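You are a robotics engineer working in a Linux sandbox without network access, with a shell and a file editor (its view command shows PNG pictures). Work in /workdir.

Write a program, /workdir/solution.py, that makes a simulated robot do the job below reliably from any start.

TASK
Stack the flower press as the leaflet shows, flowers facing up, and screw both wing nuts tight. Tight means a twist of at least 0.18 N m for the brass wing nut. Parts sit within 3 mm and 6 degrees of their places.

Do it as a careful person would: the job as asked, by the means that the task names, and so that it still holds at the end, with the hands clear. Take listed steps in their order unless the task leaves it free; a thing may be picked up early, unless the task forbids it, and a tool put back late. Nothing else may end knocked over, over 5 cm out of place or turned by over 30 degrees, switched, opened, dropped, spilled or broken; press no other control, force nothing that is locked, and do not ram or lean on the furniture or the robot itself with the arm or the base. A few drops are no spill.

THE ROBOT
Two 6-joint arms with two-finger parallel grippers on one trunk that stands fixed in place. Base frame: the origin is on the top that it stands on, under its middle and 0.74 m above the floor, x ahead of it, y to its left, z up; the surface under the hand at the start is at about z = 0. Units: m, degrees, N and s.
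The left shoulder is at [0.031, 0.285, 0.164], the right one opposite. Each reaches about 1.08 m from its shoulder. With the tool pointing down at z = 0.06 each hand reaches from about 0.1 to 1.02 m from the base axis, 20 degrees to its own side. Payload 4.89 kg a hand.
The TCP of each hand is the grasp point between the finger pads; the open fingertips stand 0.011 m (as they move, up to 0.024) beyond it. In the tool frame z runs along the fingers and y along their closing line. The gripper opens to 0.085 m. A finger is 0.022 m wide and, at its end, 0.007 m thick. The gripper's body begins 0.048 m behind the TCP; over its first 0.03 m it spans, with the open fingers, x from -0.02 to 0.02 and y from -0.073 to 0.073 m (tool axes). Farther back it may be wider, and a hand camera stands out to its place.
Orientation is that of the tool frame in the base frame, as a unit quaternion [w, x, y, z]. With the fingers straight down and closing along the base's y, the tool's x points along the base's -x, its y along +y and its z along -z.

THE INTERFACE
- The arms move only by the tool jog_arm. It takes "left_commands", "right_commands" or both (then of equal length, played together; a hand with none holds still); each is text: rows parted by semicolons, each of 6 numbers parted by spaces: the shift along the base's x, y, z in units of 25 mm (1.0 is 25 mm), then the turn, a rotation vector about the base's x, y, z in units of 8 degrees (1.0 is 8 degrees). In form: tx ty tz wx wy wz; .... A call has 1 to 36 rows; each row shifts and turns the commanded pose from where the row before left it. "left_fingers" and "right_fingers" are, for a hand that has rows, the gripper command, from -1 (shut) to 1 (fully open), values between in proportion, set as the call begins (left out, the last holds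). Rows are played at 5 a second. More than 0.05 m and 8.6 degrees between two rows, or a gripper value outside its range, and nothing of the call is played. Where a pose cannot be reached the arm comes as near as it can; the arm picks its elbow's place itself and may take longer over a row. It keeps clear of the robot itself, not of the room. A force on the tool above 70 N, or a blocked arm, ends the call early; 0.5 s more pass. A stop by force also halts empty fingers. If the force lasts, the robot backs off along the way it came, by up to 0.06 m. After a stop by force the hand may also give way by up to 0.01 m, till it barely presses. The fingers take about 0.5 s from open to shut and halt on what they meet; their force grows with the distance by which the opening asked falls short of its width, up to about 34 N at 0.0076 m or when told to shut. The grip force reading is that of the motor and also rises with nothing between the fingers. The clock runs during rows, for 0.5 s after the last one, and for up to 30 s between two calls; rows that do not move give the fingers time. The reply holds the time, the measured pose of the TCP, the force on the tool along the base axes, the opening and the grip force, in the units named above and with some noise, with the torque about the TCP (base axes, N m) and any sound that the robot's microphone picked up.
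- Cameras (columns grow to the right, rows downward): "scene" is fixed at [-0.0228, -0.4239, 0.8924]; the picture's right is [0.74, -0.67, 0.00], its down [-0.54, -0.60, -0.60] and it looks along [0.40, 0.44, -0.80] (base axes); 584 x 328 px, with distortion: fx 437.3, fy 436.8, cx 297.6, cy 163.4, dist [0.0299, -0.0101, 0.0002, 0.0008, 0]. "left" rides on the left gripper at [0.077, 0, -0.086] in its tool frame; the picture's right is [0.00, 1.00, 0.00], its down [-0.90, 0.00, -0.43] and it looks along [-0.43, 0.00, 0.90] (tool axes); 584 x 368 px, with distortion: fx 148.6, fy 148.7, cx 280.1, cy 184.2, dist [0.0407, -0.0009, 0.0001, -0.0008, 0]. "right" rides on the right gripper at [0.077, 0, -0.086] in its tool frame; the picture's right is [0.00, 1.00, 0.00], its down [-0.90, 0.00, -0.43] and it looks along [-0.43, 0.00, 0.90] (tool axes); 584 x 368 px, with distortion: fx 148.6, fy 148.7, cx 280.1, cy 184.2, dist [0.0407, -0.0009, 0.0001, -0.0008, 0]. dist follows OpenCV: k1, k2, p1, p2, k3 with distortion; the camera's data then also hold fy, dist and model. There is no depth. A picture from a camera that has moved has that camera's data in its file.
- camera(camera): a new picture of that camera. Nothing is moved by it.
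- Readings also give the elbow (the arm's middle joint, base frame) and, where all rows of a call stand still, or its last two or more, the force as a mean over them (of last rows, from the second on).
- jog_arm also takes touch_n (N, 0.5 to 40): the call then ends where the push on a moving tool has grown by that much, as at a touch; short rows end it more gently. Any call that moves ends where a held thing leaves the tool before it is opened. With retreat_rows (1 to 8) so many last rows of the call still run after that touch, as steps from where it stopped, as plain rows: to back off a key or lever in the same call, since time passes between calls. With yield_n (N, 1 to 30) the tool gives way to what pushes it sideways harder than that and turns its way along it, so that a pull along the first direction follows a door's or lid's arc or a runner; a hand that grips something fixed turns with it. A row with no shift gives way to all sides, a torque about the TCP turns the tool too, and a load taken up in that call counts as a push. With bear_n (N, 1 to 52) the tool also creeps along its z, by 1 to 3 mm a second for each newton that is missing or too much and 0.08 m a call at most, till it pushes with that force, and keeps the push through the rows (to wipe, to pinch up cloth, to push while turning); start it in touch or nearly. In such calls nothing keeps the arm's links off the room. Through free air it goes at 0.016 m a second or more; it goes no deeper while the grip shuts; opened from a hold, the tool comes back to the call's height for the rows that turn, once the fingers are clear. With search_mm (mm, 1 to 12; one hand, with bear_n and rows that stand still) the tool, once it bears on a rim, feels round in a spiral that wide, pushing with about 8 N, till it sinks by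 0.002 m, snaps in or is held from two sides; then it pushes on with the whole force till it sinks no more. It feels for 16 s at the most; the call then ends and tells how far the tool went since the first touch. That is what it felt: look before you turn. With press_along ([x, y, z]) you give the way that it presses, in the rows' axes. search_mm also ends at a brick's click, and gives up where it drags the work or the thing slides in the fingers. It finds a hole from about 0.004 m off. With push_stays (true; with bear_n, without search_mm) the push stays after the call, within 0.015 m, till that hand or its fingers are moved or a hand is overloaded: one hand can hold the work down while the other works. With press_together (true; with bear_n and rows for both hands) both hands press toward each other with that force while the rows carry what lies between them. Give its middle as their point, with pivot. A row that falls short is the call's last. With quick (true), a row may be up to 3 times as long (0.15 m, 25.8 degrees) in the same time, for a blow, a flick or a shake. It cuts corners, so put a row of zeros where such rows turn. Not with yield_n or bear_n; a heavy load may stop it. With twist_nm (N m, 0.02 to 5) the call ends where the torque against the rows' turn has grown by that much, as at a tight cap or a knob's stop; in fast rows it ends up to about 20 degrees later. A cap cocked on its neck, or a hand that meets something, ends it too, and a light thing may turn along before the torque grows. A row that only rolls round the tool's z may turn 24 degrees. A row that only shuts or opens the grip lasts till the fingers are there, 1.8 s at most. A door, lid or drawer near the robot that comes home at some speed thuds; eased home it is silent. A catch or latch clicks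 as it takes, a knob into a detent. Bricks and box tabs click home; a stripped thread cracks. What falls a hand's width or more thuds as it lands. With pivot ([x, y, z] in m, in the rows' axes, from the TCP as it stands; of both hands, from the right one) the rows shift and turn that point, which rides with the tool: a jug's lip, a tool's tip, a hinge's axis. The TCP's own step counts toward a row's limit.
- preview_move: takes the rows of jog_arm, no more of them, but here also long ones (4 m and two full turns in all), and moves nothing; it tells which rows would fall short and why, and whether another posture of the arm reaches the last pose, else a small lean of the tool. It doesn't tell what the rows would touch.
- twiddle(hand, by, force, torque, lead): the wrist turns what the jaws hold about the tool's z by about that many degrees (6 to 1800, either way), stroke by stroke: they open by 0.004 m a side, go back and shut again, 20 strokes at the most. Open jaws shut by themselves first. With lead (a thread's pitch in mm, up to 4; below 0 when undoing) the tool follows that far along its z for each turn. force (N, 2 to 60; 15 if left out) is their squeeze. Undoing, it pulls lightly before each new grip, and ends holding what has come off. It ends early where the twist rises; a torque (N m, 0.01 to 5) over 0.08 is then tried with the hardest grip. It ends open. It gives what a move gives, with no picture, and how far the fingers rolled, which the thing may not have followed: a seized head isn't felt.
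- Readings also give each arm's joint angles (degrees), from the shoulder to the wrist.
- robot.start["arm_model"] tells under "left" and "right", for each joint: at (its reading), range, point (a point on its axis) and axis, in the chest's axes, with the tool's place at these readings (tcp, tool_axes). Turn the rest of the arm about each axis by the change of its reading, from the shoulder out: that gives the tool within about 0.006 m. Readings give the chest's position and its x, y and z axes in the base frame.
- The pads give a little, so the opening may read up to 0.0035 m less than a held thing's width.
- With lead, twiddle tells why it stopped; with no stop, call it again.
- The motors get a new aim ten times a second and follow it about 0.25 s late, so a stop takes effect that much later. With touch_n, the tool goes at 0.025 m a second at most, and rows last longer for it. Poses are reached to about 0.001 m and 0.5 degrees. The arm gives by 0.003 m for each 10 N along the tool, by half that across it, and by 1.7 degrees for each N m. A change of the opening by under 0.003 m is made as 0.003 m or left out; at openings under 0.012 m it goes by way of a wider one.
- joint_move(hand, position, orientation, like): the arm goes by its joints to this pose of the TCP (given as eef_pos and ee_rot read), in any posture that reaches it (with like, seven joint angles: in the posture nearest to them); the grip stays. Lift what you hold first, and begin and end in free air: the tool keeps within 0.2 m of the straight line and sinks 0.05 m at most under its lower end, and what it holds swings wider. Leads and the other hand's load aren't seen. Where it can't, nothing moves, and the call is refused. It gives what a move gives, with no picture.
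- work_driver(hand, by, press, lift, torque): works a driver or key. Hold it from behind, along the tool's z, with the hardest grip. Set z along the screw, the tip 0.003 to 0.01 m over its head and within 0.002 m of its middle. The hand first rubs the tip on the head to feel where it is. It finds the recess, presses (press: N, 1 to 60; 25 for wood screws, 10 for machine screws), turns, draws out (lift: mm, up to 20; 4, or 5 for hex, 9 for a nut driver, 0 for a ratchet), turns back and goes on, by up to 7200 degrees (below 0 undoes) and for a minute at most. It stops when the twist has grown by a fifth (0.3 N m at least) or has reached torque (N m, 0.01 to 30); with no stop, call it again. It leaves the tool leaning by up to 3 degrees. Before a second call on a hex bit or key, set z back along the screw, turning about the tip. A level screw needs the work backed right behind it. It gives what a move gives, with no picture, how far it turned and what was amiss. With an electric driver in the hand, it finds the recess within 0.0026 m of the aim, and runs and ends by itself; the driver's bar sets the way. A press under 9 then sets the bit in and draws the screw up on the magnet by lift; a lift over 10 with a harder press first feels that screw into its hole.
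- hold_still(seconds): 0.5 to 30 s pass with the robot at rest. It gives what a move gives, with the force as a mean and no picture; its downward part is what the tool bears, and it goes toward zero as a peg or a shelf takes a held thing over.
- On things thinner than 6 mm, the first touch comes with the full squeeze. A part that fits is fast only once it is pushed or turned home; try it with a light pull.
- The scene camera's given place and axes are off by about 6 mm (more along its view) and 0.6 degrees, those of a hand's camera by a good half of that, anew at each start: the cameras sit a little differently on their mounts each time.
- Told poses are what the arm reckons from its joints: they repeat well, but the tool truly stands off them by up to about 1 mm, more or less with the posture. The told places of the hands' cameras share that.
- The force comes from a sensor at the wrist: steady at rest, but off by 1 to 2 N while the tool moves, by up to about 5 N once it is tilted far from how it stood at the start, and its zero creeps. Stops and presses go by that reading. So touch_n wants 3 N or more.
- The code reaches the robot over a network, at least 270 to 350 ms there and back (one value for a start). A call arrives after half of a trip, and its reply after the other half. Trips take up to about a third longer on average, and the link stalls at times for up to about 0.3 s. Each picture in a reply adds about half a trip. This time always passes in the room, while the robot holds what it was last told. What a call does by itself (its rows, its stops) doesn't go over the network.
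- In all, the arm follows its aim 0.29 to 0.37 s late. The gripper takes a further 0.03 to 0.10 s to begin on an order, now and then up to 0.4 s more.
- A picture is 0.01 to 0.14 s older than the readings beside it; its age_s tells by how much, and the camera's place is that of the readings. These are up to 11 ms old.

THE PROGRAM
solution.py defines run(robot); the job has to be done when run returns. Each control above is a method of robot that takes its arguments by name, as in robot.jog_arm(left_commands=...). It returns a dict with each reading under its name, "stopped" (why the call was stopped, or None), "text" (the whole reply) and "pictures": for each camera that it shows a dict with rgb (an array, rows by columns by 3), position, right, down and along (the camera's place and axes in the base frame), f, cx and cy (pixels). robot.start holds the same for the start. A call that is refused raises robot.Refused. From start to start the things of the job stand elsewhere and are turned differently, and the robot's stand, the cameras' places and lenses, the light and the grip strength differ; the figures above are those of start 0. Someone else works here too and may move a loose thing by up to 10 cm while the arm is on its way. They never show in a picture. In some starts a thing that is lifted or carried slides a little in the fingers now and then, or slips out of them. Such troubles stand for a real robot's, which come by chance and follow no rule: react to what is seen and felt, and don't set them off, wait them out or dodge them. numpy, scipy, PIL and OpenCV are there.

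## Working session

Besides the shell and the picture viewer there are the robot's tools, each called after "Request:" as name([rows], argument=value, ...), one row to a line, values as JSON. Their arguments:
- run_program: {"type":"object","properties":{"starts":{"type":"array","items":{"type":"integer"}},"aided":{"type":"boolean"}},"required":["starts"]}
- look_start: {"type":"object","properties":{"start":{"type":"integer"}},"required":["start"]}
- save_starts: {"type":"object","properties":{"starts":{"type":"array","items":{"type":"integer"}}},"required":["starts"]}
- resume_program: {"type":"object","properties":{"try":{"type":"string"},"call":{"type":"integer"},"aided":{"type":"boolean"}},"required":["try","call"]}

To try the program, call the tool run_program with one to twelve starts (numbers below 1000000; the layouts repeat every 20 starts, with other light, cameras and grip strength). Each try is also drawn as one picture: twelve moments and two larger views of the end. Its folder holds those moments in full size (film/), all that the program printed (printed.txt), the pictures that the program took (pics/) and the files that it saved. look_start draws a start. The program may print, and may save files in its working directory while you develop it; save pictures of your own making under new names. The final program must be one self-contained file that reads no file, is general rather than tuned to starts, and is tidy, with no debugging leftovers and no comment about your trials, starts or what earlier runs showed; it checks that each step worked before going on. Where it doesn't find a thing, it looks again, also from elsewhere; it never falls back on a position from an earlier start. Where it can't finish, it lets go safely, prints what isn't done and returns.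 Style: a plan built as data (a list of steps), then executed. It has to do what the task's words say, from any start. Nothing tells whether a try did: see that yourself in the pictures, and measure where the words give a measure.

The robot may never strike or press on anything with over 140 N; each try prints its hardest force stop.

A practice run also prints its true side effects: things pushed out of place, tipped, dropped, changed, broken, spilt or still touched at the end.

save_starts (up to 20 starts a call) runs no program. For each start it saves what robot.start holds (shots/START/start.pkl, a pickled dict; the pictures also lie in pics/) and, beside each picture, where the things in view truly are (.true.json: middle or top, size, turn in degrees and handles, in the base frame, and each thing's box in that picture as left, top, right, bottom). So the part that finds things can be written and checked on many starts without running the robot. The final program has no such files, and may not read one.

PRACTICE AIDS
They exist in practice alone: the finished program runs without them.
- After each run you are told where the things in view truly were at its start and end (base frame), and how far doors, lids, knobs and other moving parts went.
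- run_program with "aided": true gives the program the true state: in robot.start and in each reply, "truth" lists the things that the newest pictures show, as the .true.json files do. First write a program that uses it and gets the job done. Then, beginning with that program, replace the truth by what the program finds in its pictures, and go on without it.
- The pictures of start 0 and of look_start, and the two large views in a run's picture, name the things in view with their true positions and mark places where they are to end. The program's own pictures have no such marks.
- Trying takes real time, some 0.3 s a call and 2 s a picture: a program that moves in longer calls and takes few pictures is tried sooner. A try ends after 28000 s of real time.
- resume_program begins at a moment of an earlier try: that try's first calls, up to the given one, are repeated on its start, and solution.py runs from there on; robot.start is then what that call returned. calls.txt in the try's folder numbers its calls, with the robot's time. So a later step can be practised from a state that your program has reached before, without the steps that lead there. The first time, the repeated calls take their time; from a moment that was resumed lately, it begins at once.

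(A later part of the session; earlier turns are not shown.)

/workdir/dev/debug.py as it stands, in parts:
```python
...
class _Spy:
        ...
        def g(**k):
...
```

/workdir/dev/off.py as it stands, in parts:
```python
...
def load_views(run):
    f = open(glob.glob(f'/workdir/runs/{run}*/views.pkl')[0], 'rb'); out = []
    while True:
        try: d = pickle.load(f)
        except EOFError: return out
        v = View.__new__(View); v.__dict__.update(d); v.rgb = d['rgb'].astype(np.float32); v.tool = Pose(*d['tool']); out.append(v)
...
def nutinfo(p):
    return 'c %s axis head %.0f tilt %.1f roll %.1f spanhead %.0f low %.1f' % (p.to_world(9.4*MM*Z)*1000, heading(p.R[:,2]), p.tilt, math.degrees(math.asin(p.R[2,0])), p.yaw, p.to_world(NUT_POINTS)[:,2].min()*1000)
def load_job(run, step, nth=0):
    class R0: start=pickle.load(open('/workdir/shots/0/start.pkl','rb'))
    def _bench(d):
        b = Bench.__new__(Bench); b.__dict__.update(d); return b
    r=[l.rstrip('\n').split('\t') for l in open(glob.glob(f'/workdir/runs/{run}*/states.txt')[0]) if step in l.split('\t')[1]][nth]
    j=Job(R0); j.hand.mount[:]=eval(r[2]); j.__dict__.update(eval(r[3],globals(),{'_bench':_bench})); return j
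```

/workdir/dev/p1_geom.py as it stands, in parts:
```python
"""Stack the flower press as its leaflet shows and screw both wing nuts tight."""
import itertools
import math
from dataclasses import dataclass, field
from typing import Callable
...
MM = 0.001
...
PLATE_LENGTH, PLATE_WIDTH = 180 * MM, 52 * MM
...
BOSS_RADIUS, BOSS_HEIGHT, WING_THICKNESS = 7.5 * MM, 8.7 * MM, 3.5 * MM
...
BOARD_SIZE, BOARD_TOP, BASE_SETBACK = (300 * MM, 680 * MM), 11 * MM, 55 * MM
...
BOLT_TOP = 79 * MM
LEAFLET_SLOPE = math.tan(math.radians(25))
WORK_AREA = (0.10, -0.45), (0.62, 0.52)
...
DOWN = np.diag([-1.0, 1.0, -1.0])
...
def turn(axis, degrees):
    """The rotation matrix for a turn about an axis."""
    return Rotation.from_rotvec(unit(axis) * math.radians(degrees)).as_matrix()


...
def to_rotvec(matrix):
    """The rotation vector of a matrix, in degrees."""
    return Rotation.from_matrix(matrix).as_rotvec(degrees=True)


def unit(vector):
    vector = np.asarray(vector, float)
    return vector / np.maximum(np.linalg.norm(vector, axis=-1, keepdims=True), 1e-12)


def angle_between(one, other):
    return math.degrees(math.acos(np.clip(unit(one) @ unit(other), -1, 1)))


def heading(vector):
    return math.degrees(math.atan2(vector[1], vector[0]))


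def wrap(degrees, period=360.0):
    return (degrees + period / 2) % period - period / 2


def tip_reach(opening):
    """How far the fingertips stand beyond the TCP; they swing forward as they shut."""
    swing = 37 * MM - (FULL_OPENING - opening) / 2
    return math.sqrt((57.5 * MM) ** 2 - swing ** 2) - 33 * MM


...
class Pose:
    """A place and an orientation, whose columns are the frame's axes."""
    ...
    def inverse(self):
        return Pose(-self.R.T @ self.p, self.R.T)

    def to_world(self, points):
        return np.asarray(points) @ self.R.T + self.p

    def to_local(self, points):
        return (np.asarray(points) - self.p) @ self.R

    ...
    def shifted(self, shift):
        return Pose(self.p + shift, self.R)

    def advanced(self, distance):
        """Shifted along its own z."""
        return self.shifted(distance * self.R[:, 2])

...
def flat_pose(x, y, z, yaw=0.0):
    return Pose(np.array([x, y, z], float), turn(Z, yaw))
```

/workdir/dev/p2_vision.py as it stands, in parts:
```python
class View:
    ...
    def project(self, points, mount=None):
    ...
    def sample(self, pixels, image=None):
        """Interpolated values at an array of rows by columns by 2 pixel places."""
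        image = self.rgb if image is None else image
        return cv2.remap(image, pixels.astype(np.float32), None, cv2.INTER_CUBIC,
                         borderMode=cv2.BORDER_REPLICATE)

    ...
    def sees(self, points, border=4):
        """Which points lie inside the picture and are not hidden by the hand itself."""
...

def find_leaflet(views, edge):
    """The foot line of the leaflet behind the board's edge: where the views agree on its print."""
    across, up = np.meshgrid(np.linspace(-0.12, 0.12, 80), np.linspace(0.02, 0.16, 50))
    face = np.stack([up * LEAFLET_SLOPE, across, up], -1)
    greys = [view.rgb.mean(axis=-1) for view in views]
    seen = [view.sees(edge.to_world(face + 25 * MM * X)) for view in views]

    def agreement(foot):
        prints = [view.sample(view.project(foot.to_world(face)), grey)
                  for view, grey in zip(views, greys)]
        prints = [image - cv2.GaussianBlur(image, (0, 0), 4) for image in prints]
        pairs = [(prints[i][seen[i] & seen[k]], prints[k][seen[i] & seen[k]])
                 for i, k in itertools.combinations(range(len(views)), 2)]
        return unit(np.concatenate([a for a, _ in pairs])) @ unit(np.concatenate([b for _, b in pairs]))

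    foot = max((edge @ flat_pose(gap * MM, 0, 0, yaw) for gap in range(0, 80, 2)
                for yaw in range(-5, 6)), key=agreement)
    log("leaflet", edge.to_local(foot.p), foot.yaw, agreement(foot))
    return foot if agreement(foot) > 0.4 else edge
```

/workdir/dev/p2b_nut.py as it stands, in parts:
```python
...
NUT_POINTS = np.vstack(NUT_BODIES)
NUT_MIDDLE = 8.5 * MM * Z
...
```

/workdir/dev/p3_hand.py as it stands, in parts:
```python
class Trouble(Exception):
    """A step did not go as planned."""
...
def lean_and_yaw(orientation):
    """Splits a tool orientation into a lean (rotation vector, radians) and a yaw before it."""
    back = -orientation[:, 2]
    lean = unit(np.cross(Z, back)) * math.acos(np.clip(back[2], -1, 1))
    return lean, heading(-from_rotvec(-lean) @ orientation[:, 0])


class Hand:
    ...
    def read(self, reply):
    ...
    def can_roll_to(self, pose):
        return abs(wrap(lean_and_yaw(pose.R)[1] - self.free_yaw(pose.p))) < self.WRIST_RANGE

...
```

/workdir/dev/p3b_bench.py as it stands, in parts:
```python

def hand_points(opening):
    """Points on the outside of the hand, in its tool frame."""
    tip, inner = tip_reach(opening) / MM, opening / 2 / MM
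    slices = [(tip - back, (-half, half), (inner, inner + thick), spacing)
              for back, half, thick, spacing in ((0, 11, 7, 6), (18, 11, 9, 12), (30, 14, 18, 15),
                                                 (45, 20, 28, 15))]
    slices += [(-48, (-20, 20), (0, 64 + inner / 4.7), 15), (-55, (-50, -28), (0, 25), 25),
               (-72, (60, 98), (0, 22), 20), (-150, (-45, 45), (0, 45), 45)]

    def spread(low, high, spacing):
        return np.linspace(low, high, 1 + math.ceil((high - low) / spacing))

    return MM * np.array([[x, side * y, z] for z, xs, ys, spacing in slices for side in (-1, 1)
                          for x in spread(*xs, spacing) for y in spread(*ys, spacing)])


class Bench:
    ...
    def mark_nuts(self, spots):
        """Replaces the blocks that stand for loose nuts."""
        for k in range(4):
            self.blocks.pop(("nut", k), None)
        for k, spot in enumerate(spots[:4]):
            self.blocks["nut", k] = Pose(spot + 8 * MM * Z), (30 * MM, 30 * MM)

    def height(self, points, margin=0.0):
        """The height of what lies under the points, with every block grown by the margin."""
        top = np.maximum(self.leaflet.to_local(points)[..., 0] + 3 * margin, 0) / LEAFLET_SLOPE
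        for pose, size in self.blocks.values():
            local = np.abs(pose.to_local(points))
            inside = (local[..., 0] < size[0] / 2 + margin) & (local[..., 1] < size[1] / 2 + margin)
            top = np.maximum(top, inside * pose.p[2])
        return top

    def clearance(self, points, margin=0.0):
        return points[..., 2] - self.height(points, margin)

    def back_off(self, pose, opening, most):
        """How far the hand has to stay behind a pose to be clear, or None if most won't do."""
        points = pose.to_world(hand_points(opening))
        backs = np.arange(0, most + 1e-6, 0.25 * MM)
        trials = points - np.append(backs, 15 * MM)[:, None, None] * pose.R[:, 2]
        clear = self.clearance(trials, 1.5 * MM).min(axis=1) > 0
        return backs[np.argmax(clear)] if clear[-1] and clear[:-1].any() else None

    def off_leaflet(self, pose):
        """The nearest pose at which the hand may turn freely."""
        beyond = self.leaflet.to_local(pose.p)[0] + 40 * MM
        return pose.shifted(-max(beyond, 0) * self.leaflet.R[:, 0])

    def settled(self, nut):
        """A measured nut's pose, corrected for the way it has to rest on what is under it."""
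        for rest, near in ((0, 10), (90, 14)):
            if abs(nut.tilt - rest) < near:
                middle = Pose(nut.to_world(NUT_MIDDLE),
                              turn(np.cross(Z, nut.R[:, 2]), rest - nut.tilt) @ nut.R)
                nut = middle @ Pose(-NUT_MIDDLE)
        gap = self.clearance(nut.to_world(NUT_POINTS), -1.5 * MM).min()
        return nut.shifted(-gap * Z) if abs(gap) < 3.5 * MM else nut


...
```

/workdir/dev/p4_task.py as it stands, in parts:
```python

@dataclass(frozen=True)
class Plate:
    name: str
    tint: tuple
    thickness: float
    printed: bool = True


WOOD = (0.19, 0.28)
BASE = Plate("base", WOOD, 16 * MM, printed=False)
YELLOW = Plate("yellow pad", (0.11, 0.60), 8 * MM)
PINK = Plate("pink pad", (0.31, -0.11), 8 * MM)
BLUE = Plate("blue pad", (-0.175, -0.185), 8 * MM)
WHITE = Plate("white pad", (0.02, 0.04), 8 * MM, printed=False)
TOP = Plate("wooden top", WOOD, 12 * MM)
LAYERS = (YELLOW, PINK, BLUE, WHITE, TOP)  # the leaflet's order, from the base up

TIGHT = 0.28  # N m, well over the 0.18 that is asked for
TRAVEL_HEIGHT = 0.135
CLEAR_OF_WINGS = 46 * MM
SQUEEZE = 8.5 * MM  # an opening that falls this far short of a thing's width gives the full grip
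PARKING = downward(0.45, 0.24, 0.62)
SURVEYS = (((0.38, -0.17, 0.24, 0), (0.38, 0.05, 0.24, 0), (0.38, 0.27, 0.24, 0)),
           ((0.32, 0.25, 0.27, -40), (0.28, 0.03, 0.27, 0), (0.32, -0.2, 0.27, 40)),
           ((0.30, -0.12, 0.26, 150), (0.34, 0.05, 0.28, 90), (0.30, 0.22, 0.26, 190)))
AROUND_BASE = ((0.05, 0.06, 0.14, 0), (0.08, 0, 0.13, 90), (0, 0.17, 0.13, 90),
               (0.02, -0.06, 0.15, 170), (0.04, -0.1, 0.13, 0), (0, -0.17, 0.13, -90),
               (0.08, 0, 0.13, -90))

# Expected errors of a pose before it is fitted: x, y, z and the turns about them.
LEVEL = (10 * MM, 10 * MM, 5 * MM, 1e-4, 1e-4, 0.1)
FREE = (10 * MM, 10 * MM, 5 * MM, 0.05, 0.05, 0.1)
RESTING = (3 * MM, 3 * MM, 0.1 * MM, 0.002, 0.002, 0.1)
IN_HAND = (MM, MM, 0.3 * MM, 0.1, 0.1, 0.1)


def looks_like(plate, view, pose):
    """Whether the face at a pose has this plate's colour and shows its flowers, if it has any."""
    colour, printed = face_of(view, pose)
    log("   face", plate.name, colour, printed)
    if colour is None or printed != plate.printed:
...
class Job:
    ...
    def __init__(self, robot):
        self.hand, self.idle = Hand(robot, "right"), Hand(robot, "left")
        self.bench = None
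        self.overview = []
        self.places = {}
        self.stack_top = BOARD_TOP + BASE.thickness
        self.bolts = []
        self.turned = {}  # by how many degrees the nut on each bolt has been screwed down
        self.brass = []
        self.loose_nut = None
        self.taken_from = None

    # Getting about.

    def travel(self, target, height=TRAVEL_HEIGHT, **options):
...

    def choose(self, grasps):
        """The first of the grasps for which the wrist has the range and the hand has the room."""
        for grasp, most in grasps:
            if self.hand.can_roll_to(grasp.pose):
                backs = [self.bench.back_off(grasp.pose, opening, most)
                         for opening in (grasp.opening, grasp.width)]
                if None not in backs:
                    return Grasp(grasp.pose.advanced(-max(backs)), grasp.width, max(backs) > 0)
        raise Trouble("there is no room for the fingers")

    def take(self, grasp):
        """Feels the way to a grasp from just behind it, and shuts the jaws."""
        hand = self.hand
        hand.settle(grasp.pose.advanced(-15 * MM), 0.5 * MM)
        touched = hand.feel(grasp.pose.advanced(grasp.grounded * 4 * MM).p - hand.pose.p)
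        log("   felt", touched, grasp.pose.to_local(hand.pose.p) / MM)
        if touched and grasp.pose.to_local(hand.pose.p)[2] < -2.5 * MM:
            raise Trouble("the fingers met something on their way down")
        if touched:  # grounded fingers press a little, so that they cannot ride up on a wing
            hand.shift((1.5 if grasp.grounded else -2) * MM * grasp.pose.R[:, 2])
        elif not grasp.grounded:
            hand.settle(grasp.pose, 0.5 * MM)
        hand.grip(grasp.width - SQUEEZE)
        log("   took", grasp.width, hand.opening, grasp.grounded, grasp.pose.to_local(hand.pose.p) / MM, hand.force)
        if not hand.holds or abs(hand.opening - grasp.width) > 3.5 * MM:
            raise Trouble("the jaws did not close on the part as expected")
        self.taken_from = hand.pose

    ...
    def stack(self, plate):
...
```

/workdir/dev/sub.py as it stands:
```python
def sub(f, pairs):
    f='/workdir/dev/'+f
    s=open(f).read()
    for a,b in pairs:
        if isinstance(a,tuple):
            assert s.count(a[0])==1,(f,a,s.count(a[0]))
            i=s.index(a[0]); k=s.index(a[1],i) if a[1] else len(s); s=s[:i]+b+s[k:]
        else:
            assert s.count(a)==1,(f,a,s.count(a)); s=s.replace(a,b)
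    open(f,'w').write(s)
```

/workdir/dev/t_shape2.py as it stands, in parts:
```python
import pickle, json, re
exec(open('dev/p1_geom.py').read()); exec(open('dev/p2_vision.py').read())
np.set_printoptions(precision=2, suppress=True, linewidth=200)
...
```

```bash
cd /workdir
cat > /tmp/e.py <<'E'
exec(open('/workdir/dev/sub.py').read())
sub('p1_geom.py',[("math.radians(25))","math.radians(27))")])
sub('p2_vision.py',[(("def find_leaflet(views, edge):",None),'''def find_leaflet(views, edge):
    """The foot line of the leaflet behind the board's edge: where the views agree on its print."""
    across, up = np.meshgrid(np.linspace(-0.2, 0.2, 140), np.linspace(0.005, 0.2, 70))
    face = np.stack([up * LEAFLET_SLOPE, across, up], -1)
    greys = [view.rgb.mean(axis=-1) for view in views]
    seen = np.array([view.sees(edge.to_world(face + 30 * MM * X)) for view in views])

    def agreement(foot):
        images = [view.sample(view.project(foot.to_world(face)), grey)
                  for view, grey in zip(views, greys)]
        prints = seen * [cv2.GaussianBlur(image, (0, 0), 0.8) - cv2.GaussianBlur(image, (0, 0), 4)
                         for image in images]
        squares = np.sum(prints ** 2, axis=0)
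        return np.sum(prints.sum(axis=0) ** 2 - squares) / np.sum(squares * (seen.sum(axis=0) - 1))

    foot = edge @ Pose(36 * MM * X)
    for count, gap, yaw in ((12, 3 * MM, 2.0), (3, MM, 0.7), (2, 0.4 * MM, 0.3)):
        foot = max((foot @ flat_pose(i * gap, 0, 0, k * yaw)
                    for i in range(-count, count + 1) for k in range(-2, 3)), key=agreement)
    log("leaflet", edge.to_local(foot.p), foot.yaw, agreement(foot))
    return foot if agreement(foot) > 0.4 else edge
''')])
sub('p3b_bench.py',[
("(-72, (60, 98), (0, 22), 20), (-150, (-45, 45), (0, 45), 45)]","(-72, (60, 98), (0, 22), 20), (-150, (-45, 45), (0, 45), 45),\n               (-242, (-60, 60), (0, 60), 60)]"),
("[..., 0] + 3 * margin, 0)","[..., 0] + margin, 0)"),
(("    def back_off(self, pose, opening, most):","    def off_leaflet"),'''    def back_off(self, grasp, margin):
        """How far the hand has to stay behind a grasp to be clear, or None if it may not."""
        points = grasp.pose.to_world(np.vstack([hand_points(grasp.opening), hand_points(grasp.width)]))
        backs = np.append(np.arange(0, grasp.spare + 1e-6, 0.25 * MM), 15 * MM)
        trials = points - backs[:, None, None] * grasp.pose.R[:, 2]
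        if self.clearance(trials[-2:], margin).min() <= 0:
            return None
        return backs[np.argmax(self.clearance(trials, margin).min(axis=1) > 0)]

'''),
("for rest, near in ((0, 10), (90, 14)):","for rest, near in ((0, 10), (90, 14), (120, 8)):"),
("def hand_points(opening):","@functools.lru_cache(maxsize=None)\ndef hand_points(opening):"),
(("@dataclass\nclass Grasp:",None),'''@dataclass
class Grasp:
    """A pose at which to shut the jaws from an opening on a thing of some width."""
    pose: Pose
    width: float
    opening: float
    spare: float  # how far the hand may stay behind the pose
    grounded: bool = False  # the fingertips reach down to what the thing lies on

    def resembles(self, other):
        apart = self.pose.inverse() @ other.pose
        return np.linalg.norm(apart.p[:2]) < 2 * MM and np.linalg.norm(to_rotvec(apart.R)) < 6


@dataclass
class NutGrip:
    """A way to hold the nut, in millimetres in its frame. The pads have to reach past each
    contact by the least cover, and if they can by the full one. They may stand beside the
    centre by the leeway."""
    axis: np.ndarray
    width: float
    centre: tuple
    contacts: list
    least: float
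    full: float
    leeway: float
    cost: float


BY_BOSS = NutGrip(Y, 15.0, (0, 0, 7.5), [(0, 7.5)], 3, 5, leeway=6, cost=0)
BY_WING_TIPS = NutGrip(X, 34.6, (0, 0, 13.5), [(-17.3, 16.45), (17.3, 16.45)], 1.2, 6, leeway=6, cost=2)
BY_ENDS = NutGrip(Z, 18.6, (0, 0, 9.3), [(-11, 18.5), (11, 18.5)], 1.2, 5, leeway=7, cost=6)
BY_ONE_WING = [NutGrip(Y, 3.5, (side * 12, 0, 14), [(side * 12, 15)], 1, 4, leeway=5, cost=3)
               for side in (-1, 1)]
BY_CORNERS = [NutGrip(unit([side, 0, 1]), 18.6, (0, 0, 10), [(-side * 14.85, 5), (side * 15.55, 18.6)],
                      1.2, 5, leeway=4, cost=11) for side in (-1, 1)]
NUT_GRIPS = BY_BOSS, BY_WING_TIPS, BY_ENDS, *BY_ONE_WING, *BY_CORNERS
MOST_LEAN, MOST_TOTTER = 72.0, 27.0


def can_stand_up(axis):
    """Whether a nut with this axis in the tool frame can be set down on its seat."""
    lean = angle_between(axis, -Z)
    return lean < 35 or (lean < MOST_LEAN + MOST_TOTTER and abs(heading(axis)) < 25)


def nut_grasps(nut):
    """Grasps on a nut from above, best first."""
    options = []
    for grip, side, swivel, pitch, bank in itertools.product(
            NUT_GRIPS, (-1, 1), range(-16, 17, 8), range(-24, 25, 8), range(-20, 21, 4)):
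        line = side * nut.R @ grip.axis
        askew = abs(math.degrees(math.asin(np.clip(line[2], -1, 1))) - bank)
        if askew <= 20:
            axes = turn(Z, heading(line) - 90 + swivel) @ turn(X, bank) @ turn(Y, pitch) @ DOWN
            cost = grip.cost + 0.1 * abs(pitch) + 0.3 * max(abs(bank) - 4, 0) + 0.2 * abs(swivel)
            cost += 0.05 * askew + 0.2 * max(askew - 15, 0) + 5 * (not can_stand_up(nut.R[:, 2] @ axes))
            options += [(cost + share ** 2, grip, axes, share) for share in (0, -0.7, 0.7, -1, 1)]
    for _, grip, axes, share in sorted(options, key=lambda option: option[0]):
        pose = Pose(nut.to_world(np.array(grip.centre) * MM), axes) @ Pose(share * grip.leeway * MM * X)
        faces = [[[x, y * WING_THICKNESS / 2 / MM, z] for y in (-1, 1)] for x, z in grip.contacts]
        depth = pose.to_local(nut.to_world(np.array(faces) * MM))[..., 2].min(axis=1).max()
        depth += grip.full * MM - tip_reach(grip.width * MM)
        span = pose.to_local(nut.to_world(NUT_POINTS))[:, 1]
        span = span[NUT_POINTS[:, 2] > BOSS_HEIGHT] if grip.width < 10 else span
        yield Grasp(pose @ Pose(np.array([0, (span.max() + span.min()) / 2, depth])), grip.width * MM,
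                    round(np.ptp(span) + 9 * MM, 3), (grip.full - grip.least) * MM)


def plate_grasps(pose, thickness):
    """Grasps across a plate, best first."""
    depth = thickness - 1.5 * MM
    along = turn(Z, 0 if abs(wrap(pose.yaw - 60)) < 90 else 180)
    for offset, flip in itertools.product((0, 20, -20, 40, -40, 60, -60), (0, 180)):
        place = np.array([offset * MM, 0, tip_reach(PLATE_WIDTH) - depth])
        yield Grasp(pose @ Pose(place, along @ turn(Z, flip) @ DOWN), PLATE_WIDTH,
                    PLATE_WIDTH + 10 * MM, depth - 4 * MM)
''')])
sub('p1_geom.py',[("import itertools","import functools\nimport itertools"),("import dataclass, field","import dataclass, field, replace")])
sub('p4_task.py',[
(("    def choose(self, grasps):","    def take(self"),'''    def choose(self, grasps):
        """The best untried grasp for which the wrist has the range and the hand has the room."""
        for grasp in grasps:
            back = self.bench.back_off(grasp, 1.2 * MM) if self.hand.can_roll_to(grasp.pose) else None
            if back is not None and not any(grasp.resembles(other) for other in self.failed):
                return replace(grasp, pose=grasp.pose.advanced(-back), grounded=back > 0)
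        raise Trouble("there is no room for the fingers")

'''),
("        self.taken_from = None\n\n    # Getting about.","        self.taken_from = None\n        self.failed = []  # grasps that have come to nothing since the last good one\n\n    # Getting about."),
])
E
python3 /tmp/e.py && cat > dev/t_gap.py <<'E'
exec(open('/workdir/dev/off.py').read())
def log(*a): pass
def desc(g,nut):
    h=g.pose.inverse()@nut; l,y=lean_and_yaw(g.pose.R)
    return 'w %.1f open %.0f lean %s yaw %.0f held %s axis %s gr %s tip %.1f'%(g.width*1e3,g.opening*1e3,np.degrees(l[:2]).round(),y,(h.to_world(9.3*MM*Z)*1e3).round(1),h.R[:,2].round(2),g.grounded,g.pose.to_world(hand_points(g.width))[:,2].min()*1e3)
if __name__=='__main__':
  N=pickle.load(open('/workdir/dev/offnuts.pkl','rb'))
  for s in N:
    j=load_job(f'014_start{s}','second wing',0); j.failed=[]
    A=[v for v in load_views(f'014_start{s}') if v.call<=35]
    for v in A: v.mount=j.hand.mount
    t=time.time(); j.bench.leaflet=find_leaflet(A,j.bench.edge); print(s,len(A),j.bench.edge.to_local(j.bench.leaflet.p)*1e3,j.bench.leaflet.yaw,time.time()-t)
    j.bench.mark_nuts([]); nut=j.bench.settled(Pose(*N[s])); print('  ',nutinfo(nut))
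    for k in range(3):
        t=time.time()
        try: g=j.choose(nut_grasps(nut)); j.failed.append(g); print('   ',desc(g,nut),round(time.time()-t,1))
        except Trouble as e: print('   ',e,time.time()-t); break
E
python3 dev/t_gap.py
```

```text
41 10 [33.6 -0.   0. ] 0.03874398207029935 2.035336971282959
   c [483.01  31.32   9.4 ] axis head -76 tilt 0.0 roll 0.0 spanhead 50 low -0.0
    w 34.6 open 44 lean [ 0. -0.] yaw -40 held [-0.  -0.  28.2] axis [-0. -0. -1.] gr True tip 14.2 0.2
    w 34.6 open 44 lean [ 0. -0.] yaw -40 held [-4.2 -0.  25.2] axis [-0. -0. -1.] gr True tip 11.2 0.3
    w 34.6 open 44 lean [-5. -6.] yaw 140 held [-0.6  0.  26.6] axis [ 0.14  0.   -0.99] gr True tip 11.1 0.3
42 10 [33.4 -0.   0. ] -0.3176522570342842 1.7918009757995605
   c [ 543.04 -132.4     7.45] axis head -8 tilt 90.0 roll -16.4 spanhead 82 low 0.0
    w 34.6 open 43 lean [-4. -0.] yaw 0 held [-1.8  1.  18.4] axis [-0.99 -0.14  0.01] gr True tip 1.0 0.5
    w 34.6 open 43 lean [-12.  -0.] yaw 0 held [-1.8  1.  21.5] axis [-0.99 -0.14  0.03] gr True tip 0.8 0.7
    w 34.6 open 43 lean [-8. -1.] yaw 8 held [-2.   1.6 20.4] axis [-0.96 -0.27  0.04] gr True tip 1.4 0.8
46 10 [33.  0.  0.] 0.11167699348418561 1.7900607585906982
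   c [482.65 -94.43   8.37] axis head -74 tilt 90.0 roll 23.0 spanhead -164 low 0.0
    w 18.6 open 28 lean [ 2. -8.] yaw 16 held [ 4.9  0.  18.2] axis [-0. -1. -0.] gr True tip 1.4 0.6
    w 18.6 open 31 lean [ 0. -0.] yaw 8 held [ 4.9  0.5 16.7] axis [-0.14 -0.99 -0.  ] gr False tip 0.7 0.7
    w 18.6 open 31 lean [ 0. -0.] yaw 8 held [ 7.   0.5 18.9] axis [-0.14 -0.99 -0.  ] gr True tip 2.9 0.7
48 10 [33.4 -0.   0. ] -0.4227935442877333 1.7695543766021729
   c [482.   254.03  11.59] axis head -25 tilt 23.4 roll 22.6 spanhead 139 low 0.0
    w 3.5 open 13 lean [-3.  3.] yaw -39 held [-9.3 -0.2 30.3] axis [-0.39  0.03 -0.92] gr False tip 16.8 0.3
    w 3.5 open 15 lean [ 3. -3.] yaw -39 held [-9.3 -1.1 30.4] axis [-0.39  0.16 -0.91] gr False tip 17.0 0.4
    w 3.5 open 15 lean [ 3. -3.] yaw 141 held [ 9.3  1.1 30.4] axis [ 0.39 -0.16 -0.91] gr False tip 17.0 0.3
```

```bash
cd /workdir && cat > /tmp/e.py <<'E'
exec(open('/workdir/dev/sub.py').read())
sub('p3b_bench.py',[
(("    def back_off(self, grasp, margin):","    def off_leaflet"),'''    def back_off(self, grasp):
        """How far the fingertips have to stay behind a grasp to be clear. None if that is more
        than it can spare, or if the rest of the hand has no room."""
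        points = np.vstack([hand_points(grasp.opening), hand_points(grasp.width)])
        tips = points[:, 2] > 10 * MM
        for back in np.arange(0, grasp.spare + 1e-6, 0.25 * MM):
            if self.clearance(grasp.pose.advanced(-back).to_world(points[tips]), 1.2 * MM).min() > 0:
                way = [grasp.pose.advanced(step - back).to_world(points[~tips])
                       for step in (2 * MM, -15 * MM)]
                return back if self.clearance(np.array(way), 2 * MM).min() > 0 else None
        return None

'''),
("leeway=7, cost=6)","leeway=7, cost=1)"),("leeway=4, cost=11)","leeway=4, cost=6)"),
(("        depth += grip.full * MM - tip_reach","def plate_grasps"),'''        depth += grip.full * MM
        points = pose.to_local(nut.to_world(NUT_POINTS))
        span = points[points[:, 2] < depth + MM, 1]
        place = np.array([0, (span.max() + span.min()) / 2, depth - tip_reach(grip.width * MM)])
        yield Grasp(pose @ Pose(place), grip.width * MM, round(np.ptp(span) + 10 * MM, 3),
                    (grip.full - grip.least) * MM)


'''),
])
sub('p4_task.py',[("self.bench.back_off(grasp, 1.2 * MM)","self.bench.back_off(grasp)")])
E
python3 /tmp/e.py; python3 dev/t_gap.py; cat > dev/t_mc.py <<'E'
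exec(open('/workdir/dev/t_gap.py').read().split("if __name__")[0])
import collections
mode=sys.argv[1]; rng=np.random.default_rng(1)
j=load_job('014_start41','second wing',0); j.failed=[]; j.bench.mark_nuts([])
j.bench.leaflet=j.bench.edge@Pose(33.5*MM*X)
res=collections.defaultdict(list); n=0
while n<int(sys.argv[2]):
    kind=rng.choice(['up','side','side','side','tips']); yaw=rng.uniform(0,360)
    R=turn(Z,yaw)@{'up':np.eye(3),'side':turn(X,90)@turn(Z,rng.choice([-20,20])),'tips':turn(X,120)}[kind]
    if mode=='gap': p=j.bench.edge.to_world([rng.uniform(0.005,0.03),rng.uniform(-.15,.15),0]); z0=0
    elif mode=='board': p=j.bench.board.to_world([rng.uniform(-0.145,0.145),rng.uniform(-.3,.3),0]); z0=BOARD_TOP
    elif mode=='near': p=j.bench.board.to_world([rng.uniform(-0.11,0.0),rng.uniform(-.12,.12),0]); z0=BOARD_TOP
    elif mode=='top': p=j.places[BASE].to_world([rng.uniform(-0.085,0.085),rng.uniform(-.02,.02),0]); z0=j.stack_top
    nut=Pose(p,R)@Pose(-NUT_MIDDLE); nut=nut.shifted((z0-nut.to_world(NUT_POINTS)[:,2].min())*Z)
    if j.bench.clearance(nut.to_world(NUT_POINTS)).min()<-1e-4: continue
    n+=1; t=time.time()
    try: g=j.choose(nut_grasps(nut)); d=desc(g,nut); ok=1
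    except Trouble: d='NONE'; ok=0
    res[kind].append(ok)
    if not ok or len(sys.argv)>3: print(kind,'span %.0f axis %.0f'%(wrap(nut.yaw,180),heading(nut.R[:,2])),(j.bench.edge if mode=='gap' else j.bench.board).to_local(p)[:2]*1e3,d,round(time.time()-t,1),flush=True)
print({k:(sum(v),len(v)) for k,v in res.items()})
E
timeout 500 python3 dev/t_mc.py gap 50 v
```

```text
41 10 [33.6 -0.   0. ] 0.03874398207029935 3.2037861347198486
   c [483.01  31.32   9.4 ] axis head -76 tilt 0.0 roll 0.0 spanhead 50 low -0.0
    w 34.6 open 45 lean [ 0. -0.] yaw -40 held [-0.  -0.  28.7] axis [-0. -0. -1.] gr True tip 14.7 0.7
    w 34.6 open 45 lean [ 0. -0.] yaw -40 held [-4.2 -0.  25.2] axis [-0. -0. -1.] gr True tip 11.2 0.9
    w 34.6 open 45 lean [-5. -6.] yaw 140 held [-0.6 -0.  26.9] axis [ 0.14  0.   -0.99] gr True tip 11.4 1.1
42 10 [33.4 -0.   0. ] -0.3176522570342842 2.9546358585357666
   c [ 543.04 -132.4     7.45] axis head -8 tilt 90.0 roll -16.4 spanhead 82 low 0.0
    w 34.6 open 44 lean [-8. -1.] yaw 8 held [-2.   1.6 20.4] axis [-0.96 -0.27  0.04] gr True tip 1.4 16.0
    w 34.6 open 44 lean [-12.  -2.] yaw 8 held [-0.2  1.6 21.9] axis [-0.96 -0.27  0.06] gr True tip 1.4 18.8
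    w 34.6 open 44 lean [-16.  -2.] yaw 8 held [-2.   1.6 22.4] axis [-0.96 -0.26  0.08] gr True tip 0.4 19.8
46 10 [33.  0.  0.] 0.11167699348418561 1.757138729095459
   c [482.65 -94.43   8.37] axis head -74 tilt 90.0 roll 23.0 spanhead -164 low 0.0
    w 18.6 open 29 lean [ 2. -8.] yaw 16 held [ 4.9  0.  18.2] axis [-0. -1. -0.] gr True tip 1.4 0.6
    w 18.6 open 32 lean [ 0. -0.] yaw 8 held [ 4.9  0.5 16.7] axis [-0.14 -0.99 -0.  ] gr False tip 0.7 0.9
    w 18.6 open 29 lean [  4. -15.] yaw 16 held [ 4.9  0.  17.6] axis [-0. -1. -0.] gr True tip 0.1 0.9
48 10 [33.4 -0.   0. ] -0.4227935442877333 1.846207618713379
   c [482.   254.03  11.59] axis head -25 tilt 23.4 roll 22.6 spanhead 139 low 0.0
    w 3.5 open 14 lean [-3.  3.] yaw -39 held [-9.3 -0.4 30.3] axis [-0.39  0.03 -0.92] gr False tip 16.8 0.6
    w 3.5 open 14 lean [ 3. -3.] yaw -39 held [-9.3 -2.3 30.4] axis [-0.39  0.16 -0.91] gr False tip 17.1 0.7
    w 3.5 open 14 lean [-3.  3.] yaw -39 held [-5.8 -0.4 30.3] axis [-0.39  0.03 -0.92] gr False tip 16.8 0.8
up span -79 axis 0 [ 17.13 144.22] w 34.6 open 45 lean [ 0. -0.] yaw 11 held [ 0.   0.  24.4] axis [ 0.  0. -1.] gr False tip 10.4 0.4
side span 81 axis 171 [ 18.53 -66.93] w 34.6 open 44 lean [-5. -7.] yaw -9 held [ 0.  0. 19.] axis [ 0.99  0.   -0.14] gr True tip 0.1 0.2
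side span -11 axis -101 [  17.9  -115.24] w 18.6 open 30 lean [ 4. -1.] yaw -11 held [-0.  -0.  18.2] axis [-0.   -1.   -0.07] gr True tip 0.2 0.5
side span -80 axis -170 [ 20.33 125.19] w 34.6 open 44 lean [-4. -1.] yaw 10 held [ 0.  -0.  18.4] axis [ 1.  0. -0.] gr True tip 1.0 0.1
side span -53 axis -143 [ 19.82 -71.97] w 34.6 open 44 lean [  5. -24.] yaw 22 held [ 2.3  1.5 23.7] axis [ 0.89 -0.27 -0.37] gr True tip 2.8 2.7
side span 3 axis 93 [17.77 75.91] w 18.6 open 29 lean [ 0. -0.] yaw 3 held [-0.  -0.  17.3] axis [-0.  1. -0.] gr False tip 0.4 0.4
up span -65 axis 0 [22.08 86.13] w 34.6 open 45 lean [ 0. -0.] yaw 25 held [-4.2  0.  29.2] axis [ 0.  0. -1.] gr True tip 15.2 0.5
side span -79 axis 11 [10.38 41.8 ] w 34.6 open 44 lean [4. 0.] yaw 3 held [ 4.2 -1.  17.4] axis [-0.99  0.14  0.01] gr True tip 0.0 2.8
up span 88 axis 0 [ 24.21 -86.5 ] w 34.6 open 45 lean [ 0. -0.] yaw -2 held [ 0.   0.  24.4] axis [ 0.  0. -1.] gr False tip 10.5 0.3
up span -66 axis 0 [ 22.28 -96.43] w 34.6 open 45 lean [ 0. -0.] yaw 24 held [-4.2  0.  28.9] axis [ 0.  0. -1.] gr True tip 14.9 0.5
side span 2 axis -88 [ 11.56 -23.64] w 18.6 open 29 lean [ 0. -0.] yaw 2 held [ 4.9 -0.  17.3] axis [-0. -1. -0.] gr False tip 0.4 0.5
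up span -57 axis 0 [ 18.59 -91.11] w 34.6 open 45 lean [ 0. -0.] yaw 33 held [-4.2  0.  28.7] axis [ 0.  0. -1.] gr True tip 14.7 0.5
side span 88 axis -2 [  11.42 -128.04] w 34.6 open 44 lean [ 4. -0.] yaw -2 held [ 4.2  0.  17.4] axis [-1. -0. -0.] gr True tip 0.0 1.3
tips span -85 axis -175 [  22.45 -111.4 ] w 34.6 open 45 lean [  2. -24.] yaw 5 held [ 0.   0.  21.5] axis [0.99 0.   0.1 ] gr True tip 0.1 0.1
up span -28 axis 0 [ 21.62 -13.22] w 3.5 open 14 lean [ 0. -0.] yaw -28 held [-12.    0.   26.3] axis [ 0.  0. -1.] gr True tip 11.2 0.7
side span -58 axis -148 [ 23.16 -40.5 ] w 34.6 open 44 lean [  1. -16.] yaw 17 held [-3.9  1.5 21.6] axis [ 0.93 -0.27 -0.25] gr True tip 0.2 1.2
side span -67 axis 23 [12.83 23.01] w 34.6 open 44 lean [-4. -0.] yaw 7 held [ 4.  -1.5 17.5] axis [-0.96  0.27 -0.02] gr True tip 0.0 4.5
up span -81 axis 0 [24.78 77.78] w 34.6 open 45 lean [-4. -1.] yaw 9 held [ 0.   0.5 26.5] axis [ 0.   -0.07 -1.  ] gr True tip 10.8 0.4
side span -30 axis -120 [22.24  0.11] w 18.6 open 30 lean [ -5. -25.] yaw -31 held [ 0. -0. 25.] axis [-0.06 -0.99 -0.13] gr True tip 1.4 3.4
side span -69 axis 21 [ 14.89 132.28] w 34.6 open 44 lean [4. 0.] yaw 5 held [-0.2 -1.5 17.5] axis [-0.96  0.27  0.02] gr True tip 0.2 5.8
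tips span -43 axis 47 [14.54  1.14] w 18.6 open 42 lean [-4. -0.] yaw 6 held [ 0.5 -1.8 19.5] axis [-0.65  0.6   0.46] gr True tip 0.0 3.0
side span -21 axis 69 [ 10.23 121.5 ] w 18.6 open 32 lean [ 4. -1.] yaw -13 held [ 7.  -0.6 18. ] axis [-0.14  0.99  0.07] gr True tip 0.1 2.0
side span 84 axis 174 [ 20.05 -63.72] w 34.6 open 44 lean [-5. -8.] yaw -6 held [-4.2  0.  19.7] axis [ 0.99  0.   -0.14] gr True tip 0.2 0.2
side span -81 axis -171 [18.23 33.47] w 34.6 open 44 lean [-4. -1.] yaw 9 held [ 0.   0.  17.4] axis [ 1.  0. -0.] gr True tip 0.0 0.2
up span 63 axis 0 [ 9.79 11.09] w 34.6 open 45 lean [ 0. -0.] yaw -27 held [ 0.   0.  25.2] axis [ 0.  0. -1.] gr True tip 11.2 0.4
up span -85 axis 0 [  12.21 -120.69] w 34.6 open 45 lean [ 0. -0.] yaw 5 held [ 0.   0.  25.2] axis [ 0.  0. -1.] gr True tip 11.2 0.4
tips span 54 axis 144 [  20.16 -139.79] w 18.6 open 42 lean [-4. -0.] yaw 5 held [-0.5 -1.8 19.5] axis [0.65 0.6  0.46] gr True tip 0.0 6.1
up span 67 axis 0 [  8.91 -34.3 ] w 34.6 open 45 lean [ 0. -0.] yaw -23 held [ 0.   0.  25.2] axis [ 0.  0. -1.] gr True tip 11.2 0.6
up span -42 axis 0 [  12.92 -143.56] w 34.6 open 45 lean [-3. -3.] yaw 48 held [-4.2  0.5 26.7] axis [ 0.   -0.07 -1.  ] gr True tip 11.1 0.9
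side span -45 axis -135 [  15.47 -125.39] w 18.6 open 41 lean [ 4. -0.] yaw -2 held [-0.5  2.1 18.2] axis [ 0.68 -0.73 -0.05] gr True tip 0.1 6.4
up span -69 axis 0 [ 24.67 124.59] w 34.6 open 45 lean [ 0. -0.] yaw 21 held [-6.   0.  27.4] axis [ 0.  0. -1.] gr True tip 13.5 0.7
up span 69 axis 0 [   9.09 -142.83] w 34.6 open 45 lean [ 0. -0.] yaw -21 held [ 0.   0.  25.2] axis [ 0.  0. -1.] gr True tip 11.2 0.4
tips span 18 axis 108 [18.94 -0.3 ] w 18.6 open 31 lean [-11.  -4.] yaw 18 held [-0.   0.9 21.9] axis [-0.    0.95  0.31] gr True tip 0.6 1.5
side span -90 axis 0 [ 14.98 134.1 ] w 34.6 open 44 lean [4. 0.] yaw 0 held [ 4.2  0.  17.4] axis [-1. -0. -0.] gr True tip 0.0 1.3
side span 29 axis -61 [11.79 22.91] w 18.6 open 34 lean [-4. -1.] yaw 13 held [ 4.9  1.2 17.9] axis [-0.28 -0.96  0.07] gr True tip 0.0 2.9
side span -84 axis 6 [12.08 97.34] w 34.6 open 44 lean [4. 0.] yaw 6 held [ 4.2  0.  17.4] axis [-1. -0. -0.] gr True tip 0.0 1.3
up span 8 axis 0 [16.98 12.34] w 15.0 open 25 lean [ 0. -0.] yaw 8 held [ 0.   0.  17.7] axis [ 0.  0. -1.] gr False tip 2.5 0.2
side span -5 axis -95 [ 15.15 -60.06] w 18.6 open 29 lean [ 0. -0.] yaw -5 held [-0.   0.  17.3] axis [-0. -1. -0.] gr False tip 0.4 0.4
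up span -14 axis 0 [ 21.16 -66.37] w 15.0 open 25 lean [ 0. -0.] yaw -14 held [-4.2  0.  17.7] axis [ 0.  0. -1.] gr False tip 2.5 0.2
up span 78 axis 0 [13.05 12.52] w 34.6 open 45 lean [ 0. -0.] yaw -12 held [ 0.   0.  25.2] axis [ 0.  0. -1.] gr True tip 11.2 0.3
side span -22 axis 68 [15.41 62.48] w 18.6 open 34 lean [ 0. -0.] yaw -6 held [ 0.  -1.1 17.3] axis [-0.28  0.96 -0.  ] gr False tip 0.4 2.3
side span 57 axis -33 [ 11.9  -23.88] w 18.6 open 42 lean [4. 0.] yaw 6 held [ 3.3  1.8 18.2] axis [-0.78 -0.62 -0.04] gr True tip 0.1 9.4
up span -72 axis 0 [21.07 18.75] w 34.6 open 45 lean [ 0. -0.] yaw 18 held [ 0.   0.  29.2] axis [ 0.  0. -1.] gr True tip 15.2 0.5
side span 20 axis 110 [  19.34 -110.52] w 18.6 open 30 lean [-1. -9.] yaw 20 held [ 0.   0.  22.4] axis [-0.01  1.   -0.07] gr True tip 3.0 1.1
side span 20 axis 110 [ 15.58 125.24] w 18.6 open 32 lean [-4. -1.] yaw 12 held [ 4.9 -0.6 21. ] axis [ 0.14  0.99 -0.07] gr True tip 3.0 1.9
side span -87 axis -177 [ 12.81 -41.64] w 34.6 open 44 lean [4. 0.] yaw 3 held [ 1.8  0.  17.4] axis [ 1.  0. -0.] gr True tip 0.0 0.2
side span -38 axis 52 [ 12.2  138.87] w 18.6 open 41 lean [4. 0.] yaw 5 held [ 3.3 -2.1 17.9] axis [-0.68  0.73  0.05] gr True tip 0.1 7.4
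side span 35 axis -55 [ 14.41 -13.08] w 18.6 open 31 lean [  8. -23.] yaw 28 held [ 7.   0.3 22.6] axis [-0.1  -0.99  0.12] gr True tip 3.2 4.8
side span -29 axis 61 [  11.62 -144.04] w 18.6 open 34 lean [ 4. -1.] yaw -13 held [ 7.  -1.2 20.1] axis [-0.28  0.96  0.07] gr True tip 2.2 3.9
side span -67 axis 23 [11.38 73.83] w 34.6 open 44 lean [-4. -0.] yaw 7 held [ 4.  -1.5 17.5] axis [-0.96  0.27 -0.02] gr True tip 0.0 4.8
{np.str_('up'): (17, 17), np.str_('side'): (29, 29), np.str_('tips'): (4, 4)}
```

```bash
cd /workdir && ls runs/014_start55/film runs/014_start55/pics | head -30; python3 - <<'E'
import cv2,glob,numpy as np
f=sorted(glob.glob('/workdir/runs/014_start5[05]/film/*.png')); print(len(f), cv2.imread(f[0]).shape)
E
```

```text
runs/014_start55/film:
00_0s.png
01_38s.png
02_93s.png
03_135s.png
04_189s.png
05_298s.png
06_413s.png
07_649s.png
08_760s.png
09_890s.png
10_1097s.png
11_1237s.png

runs/014_start55/pics:
000_left.json
000_left.png
000_right.json
000_right.png
000_scene.json
000_scene.png
008_right.json
008_right.png
012_right.json
012_right.png
016_right.json
016_right.png
021_right.json
021_right.png
025_right.json
24 (400, 640, 3)
```

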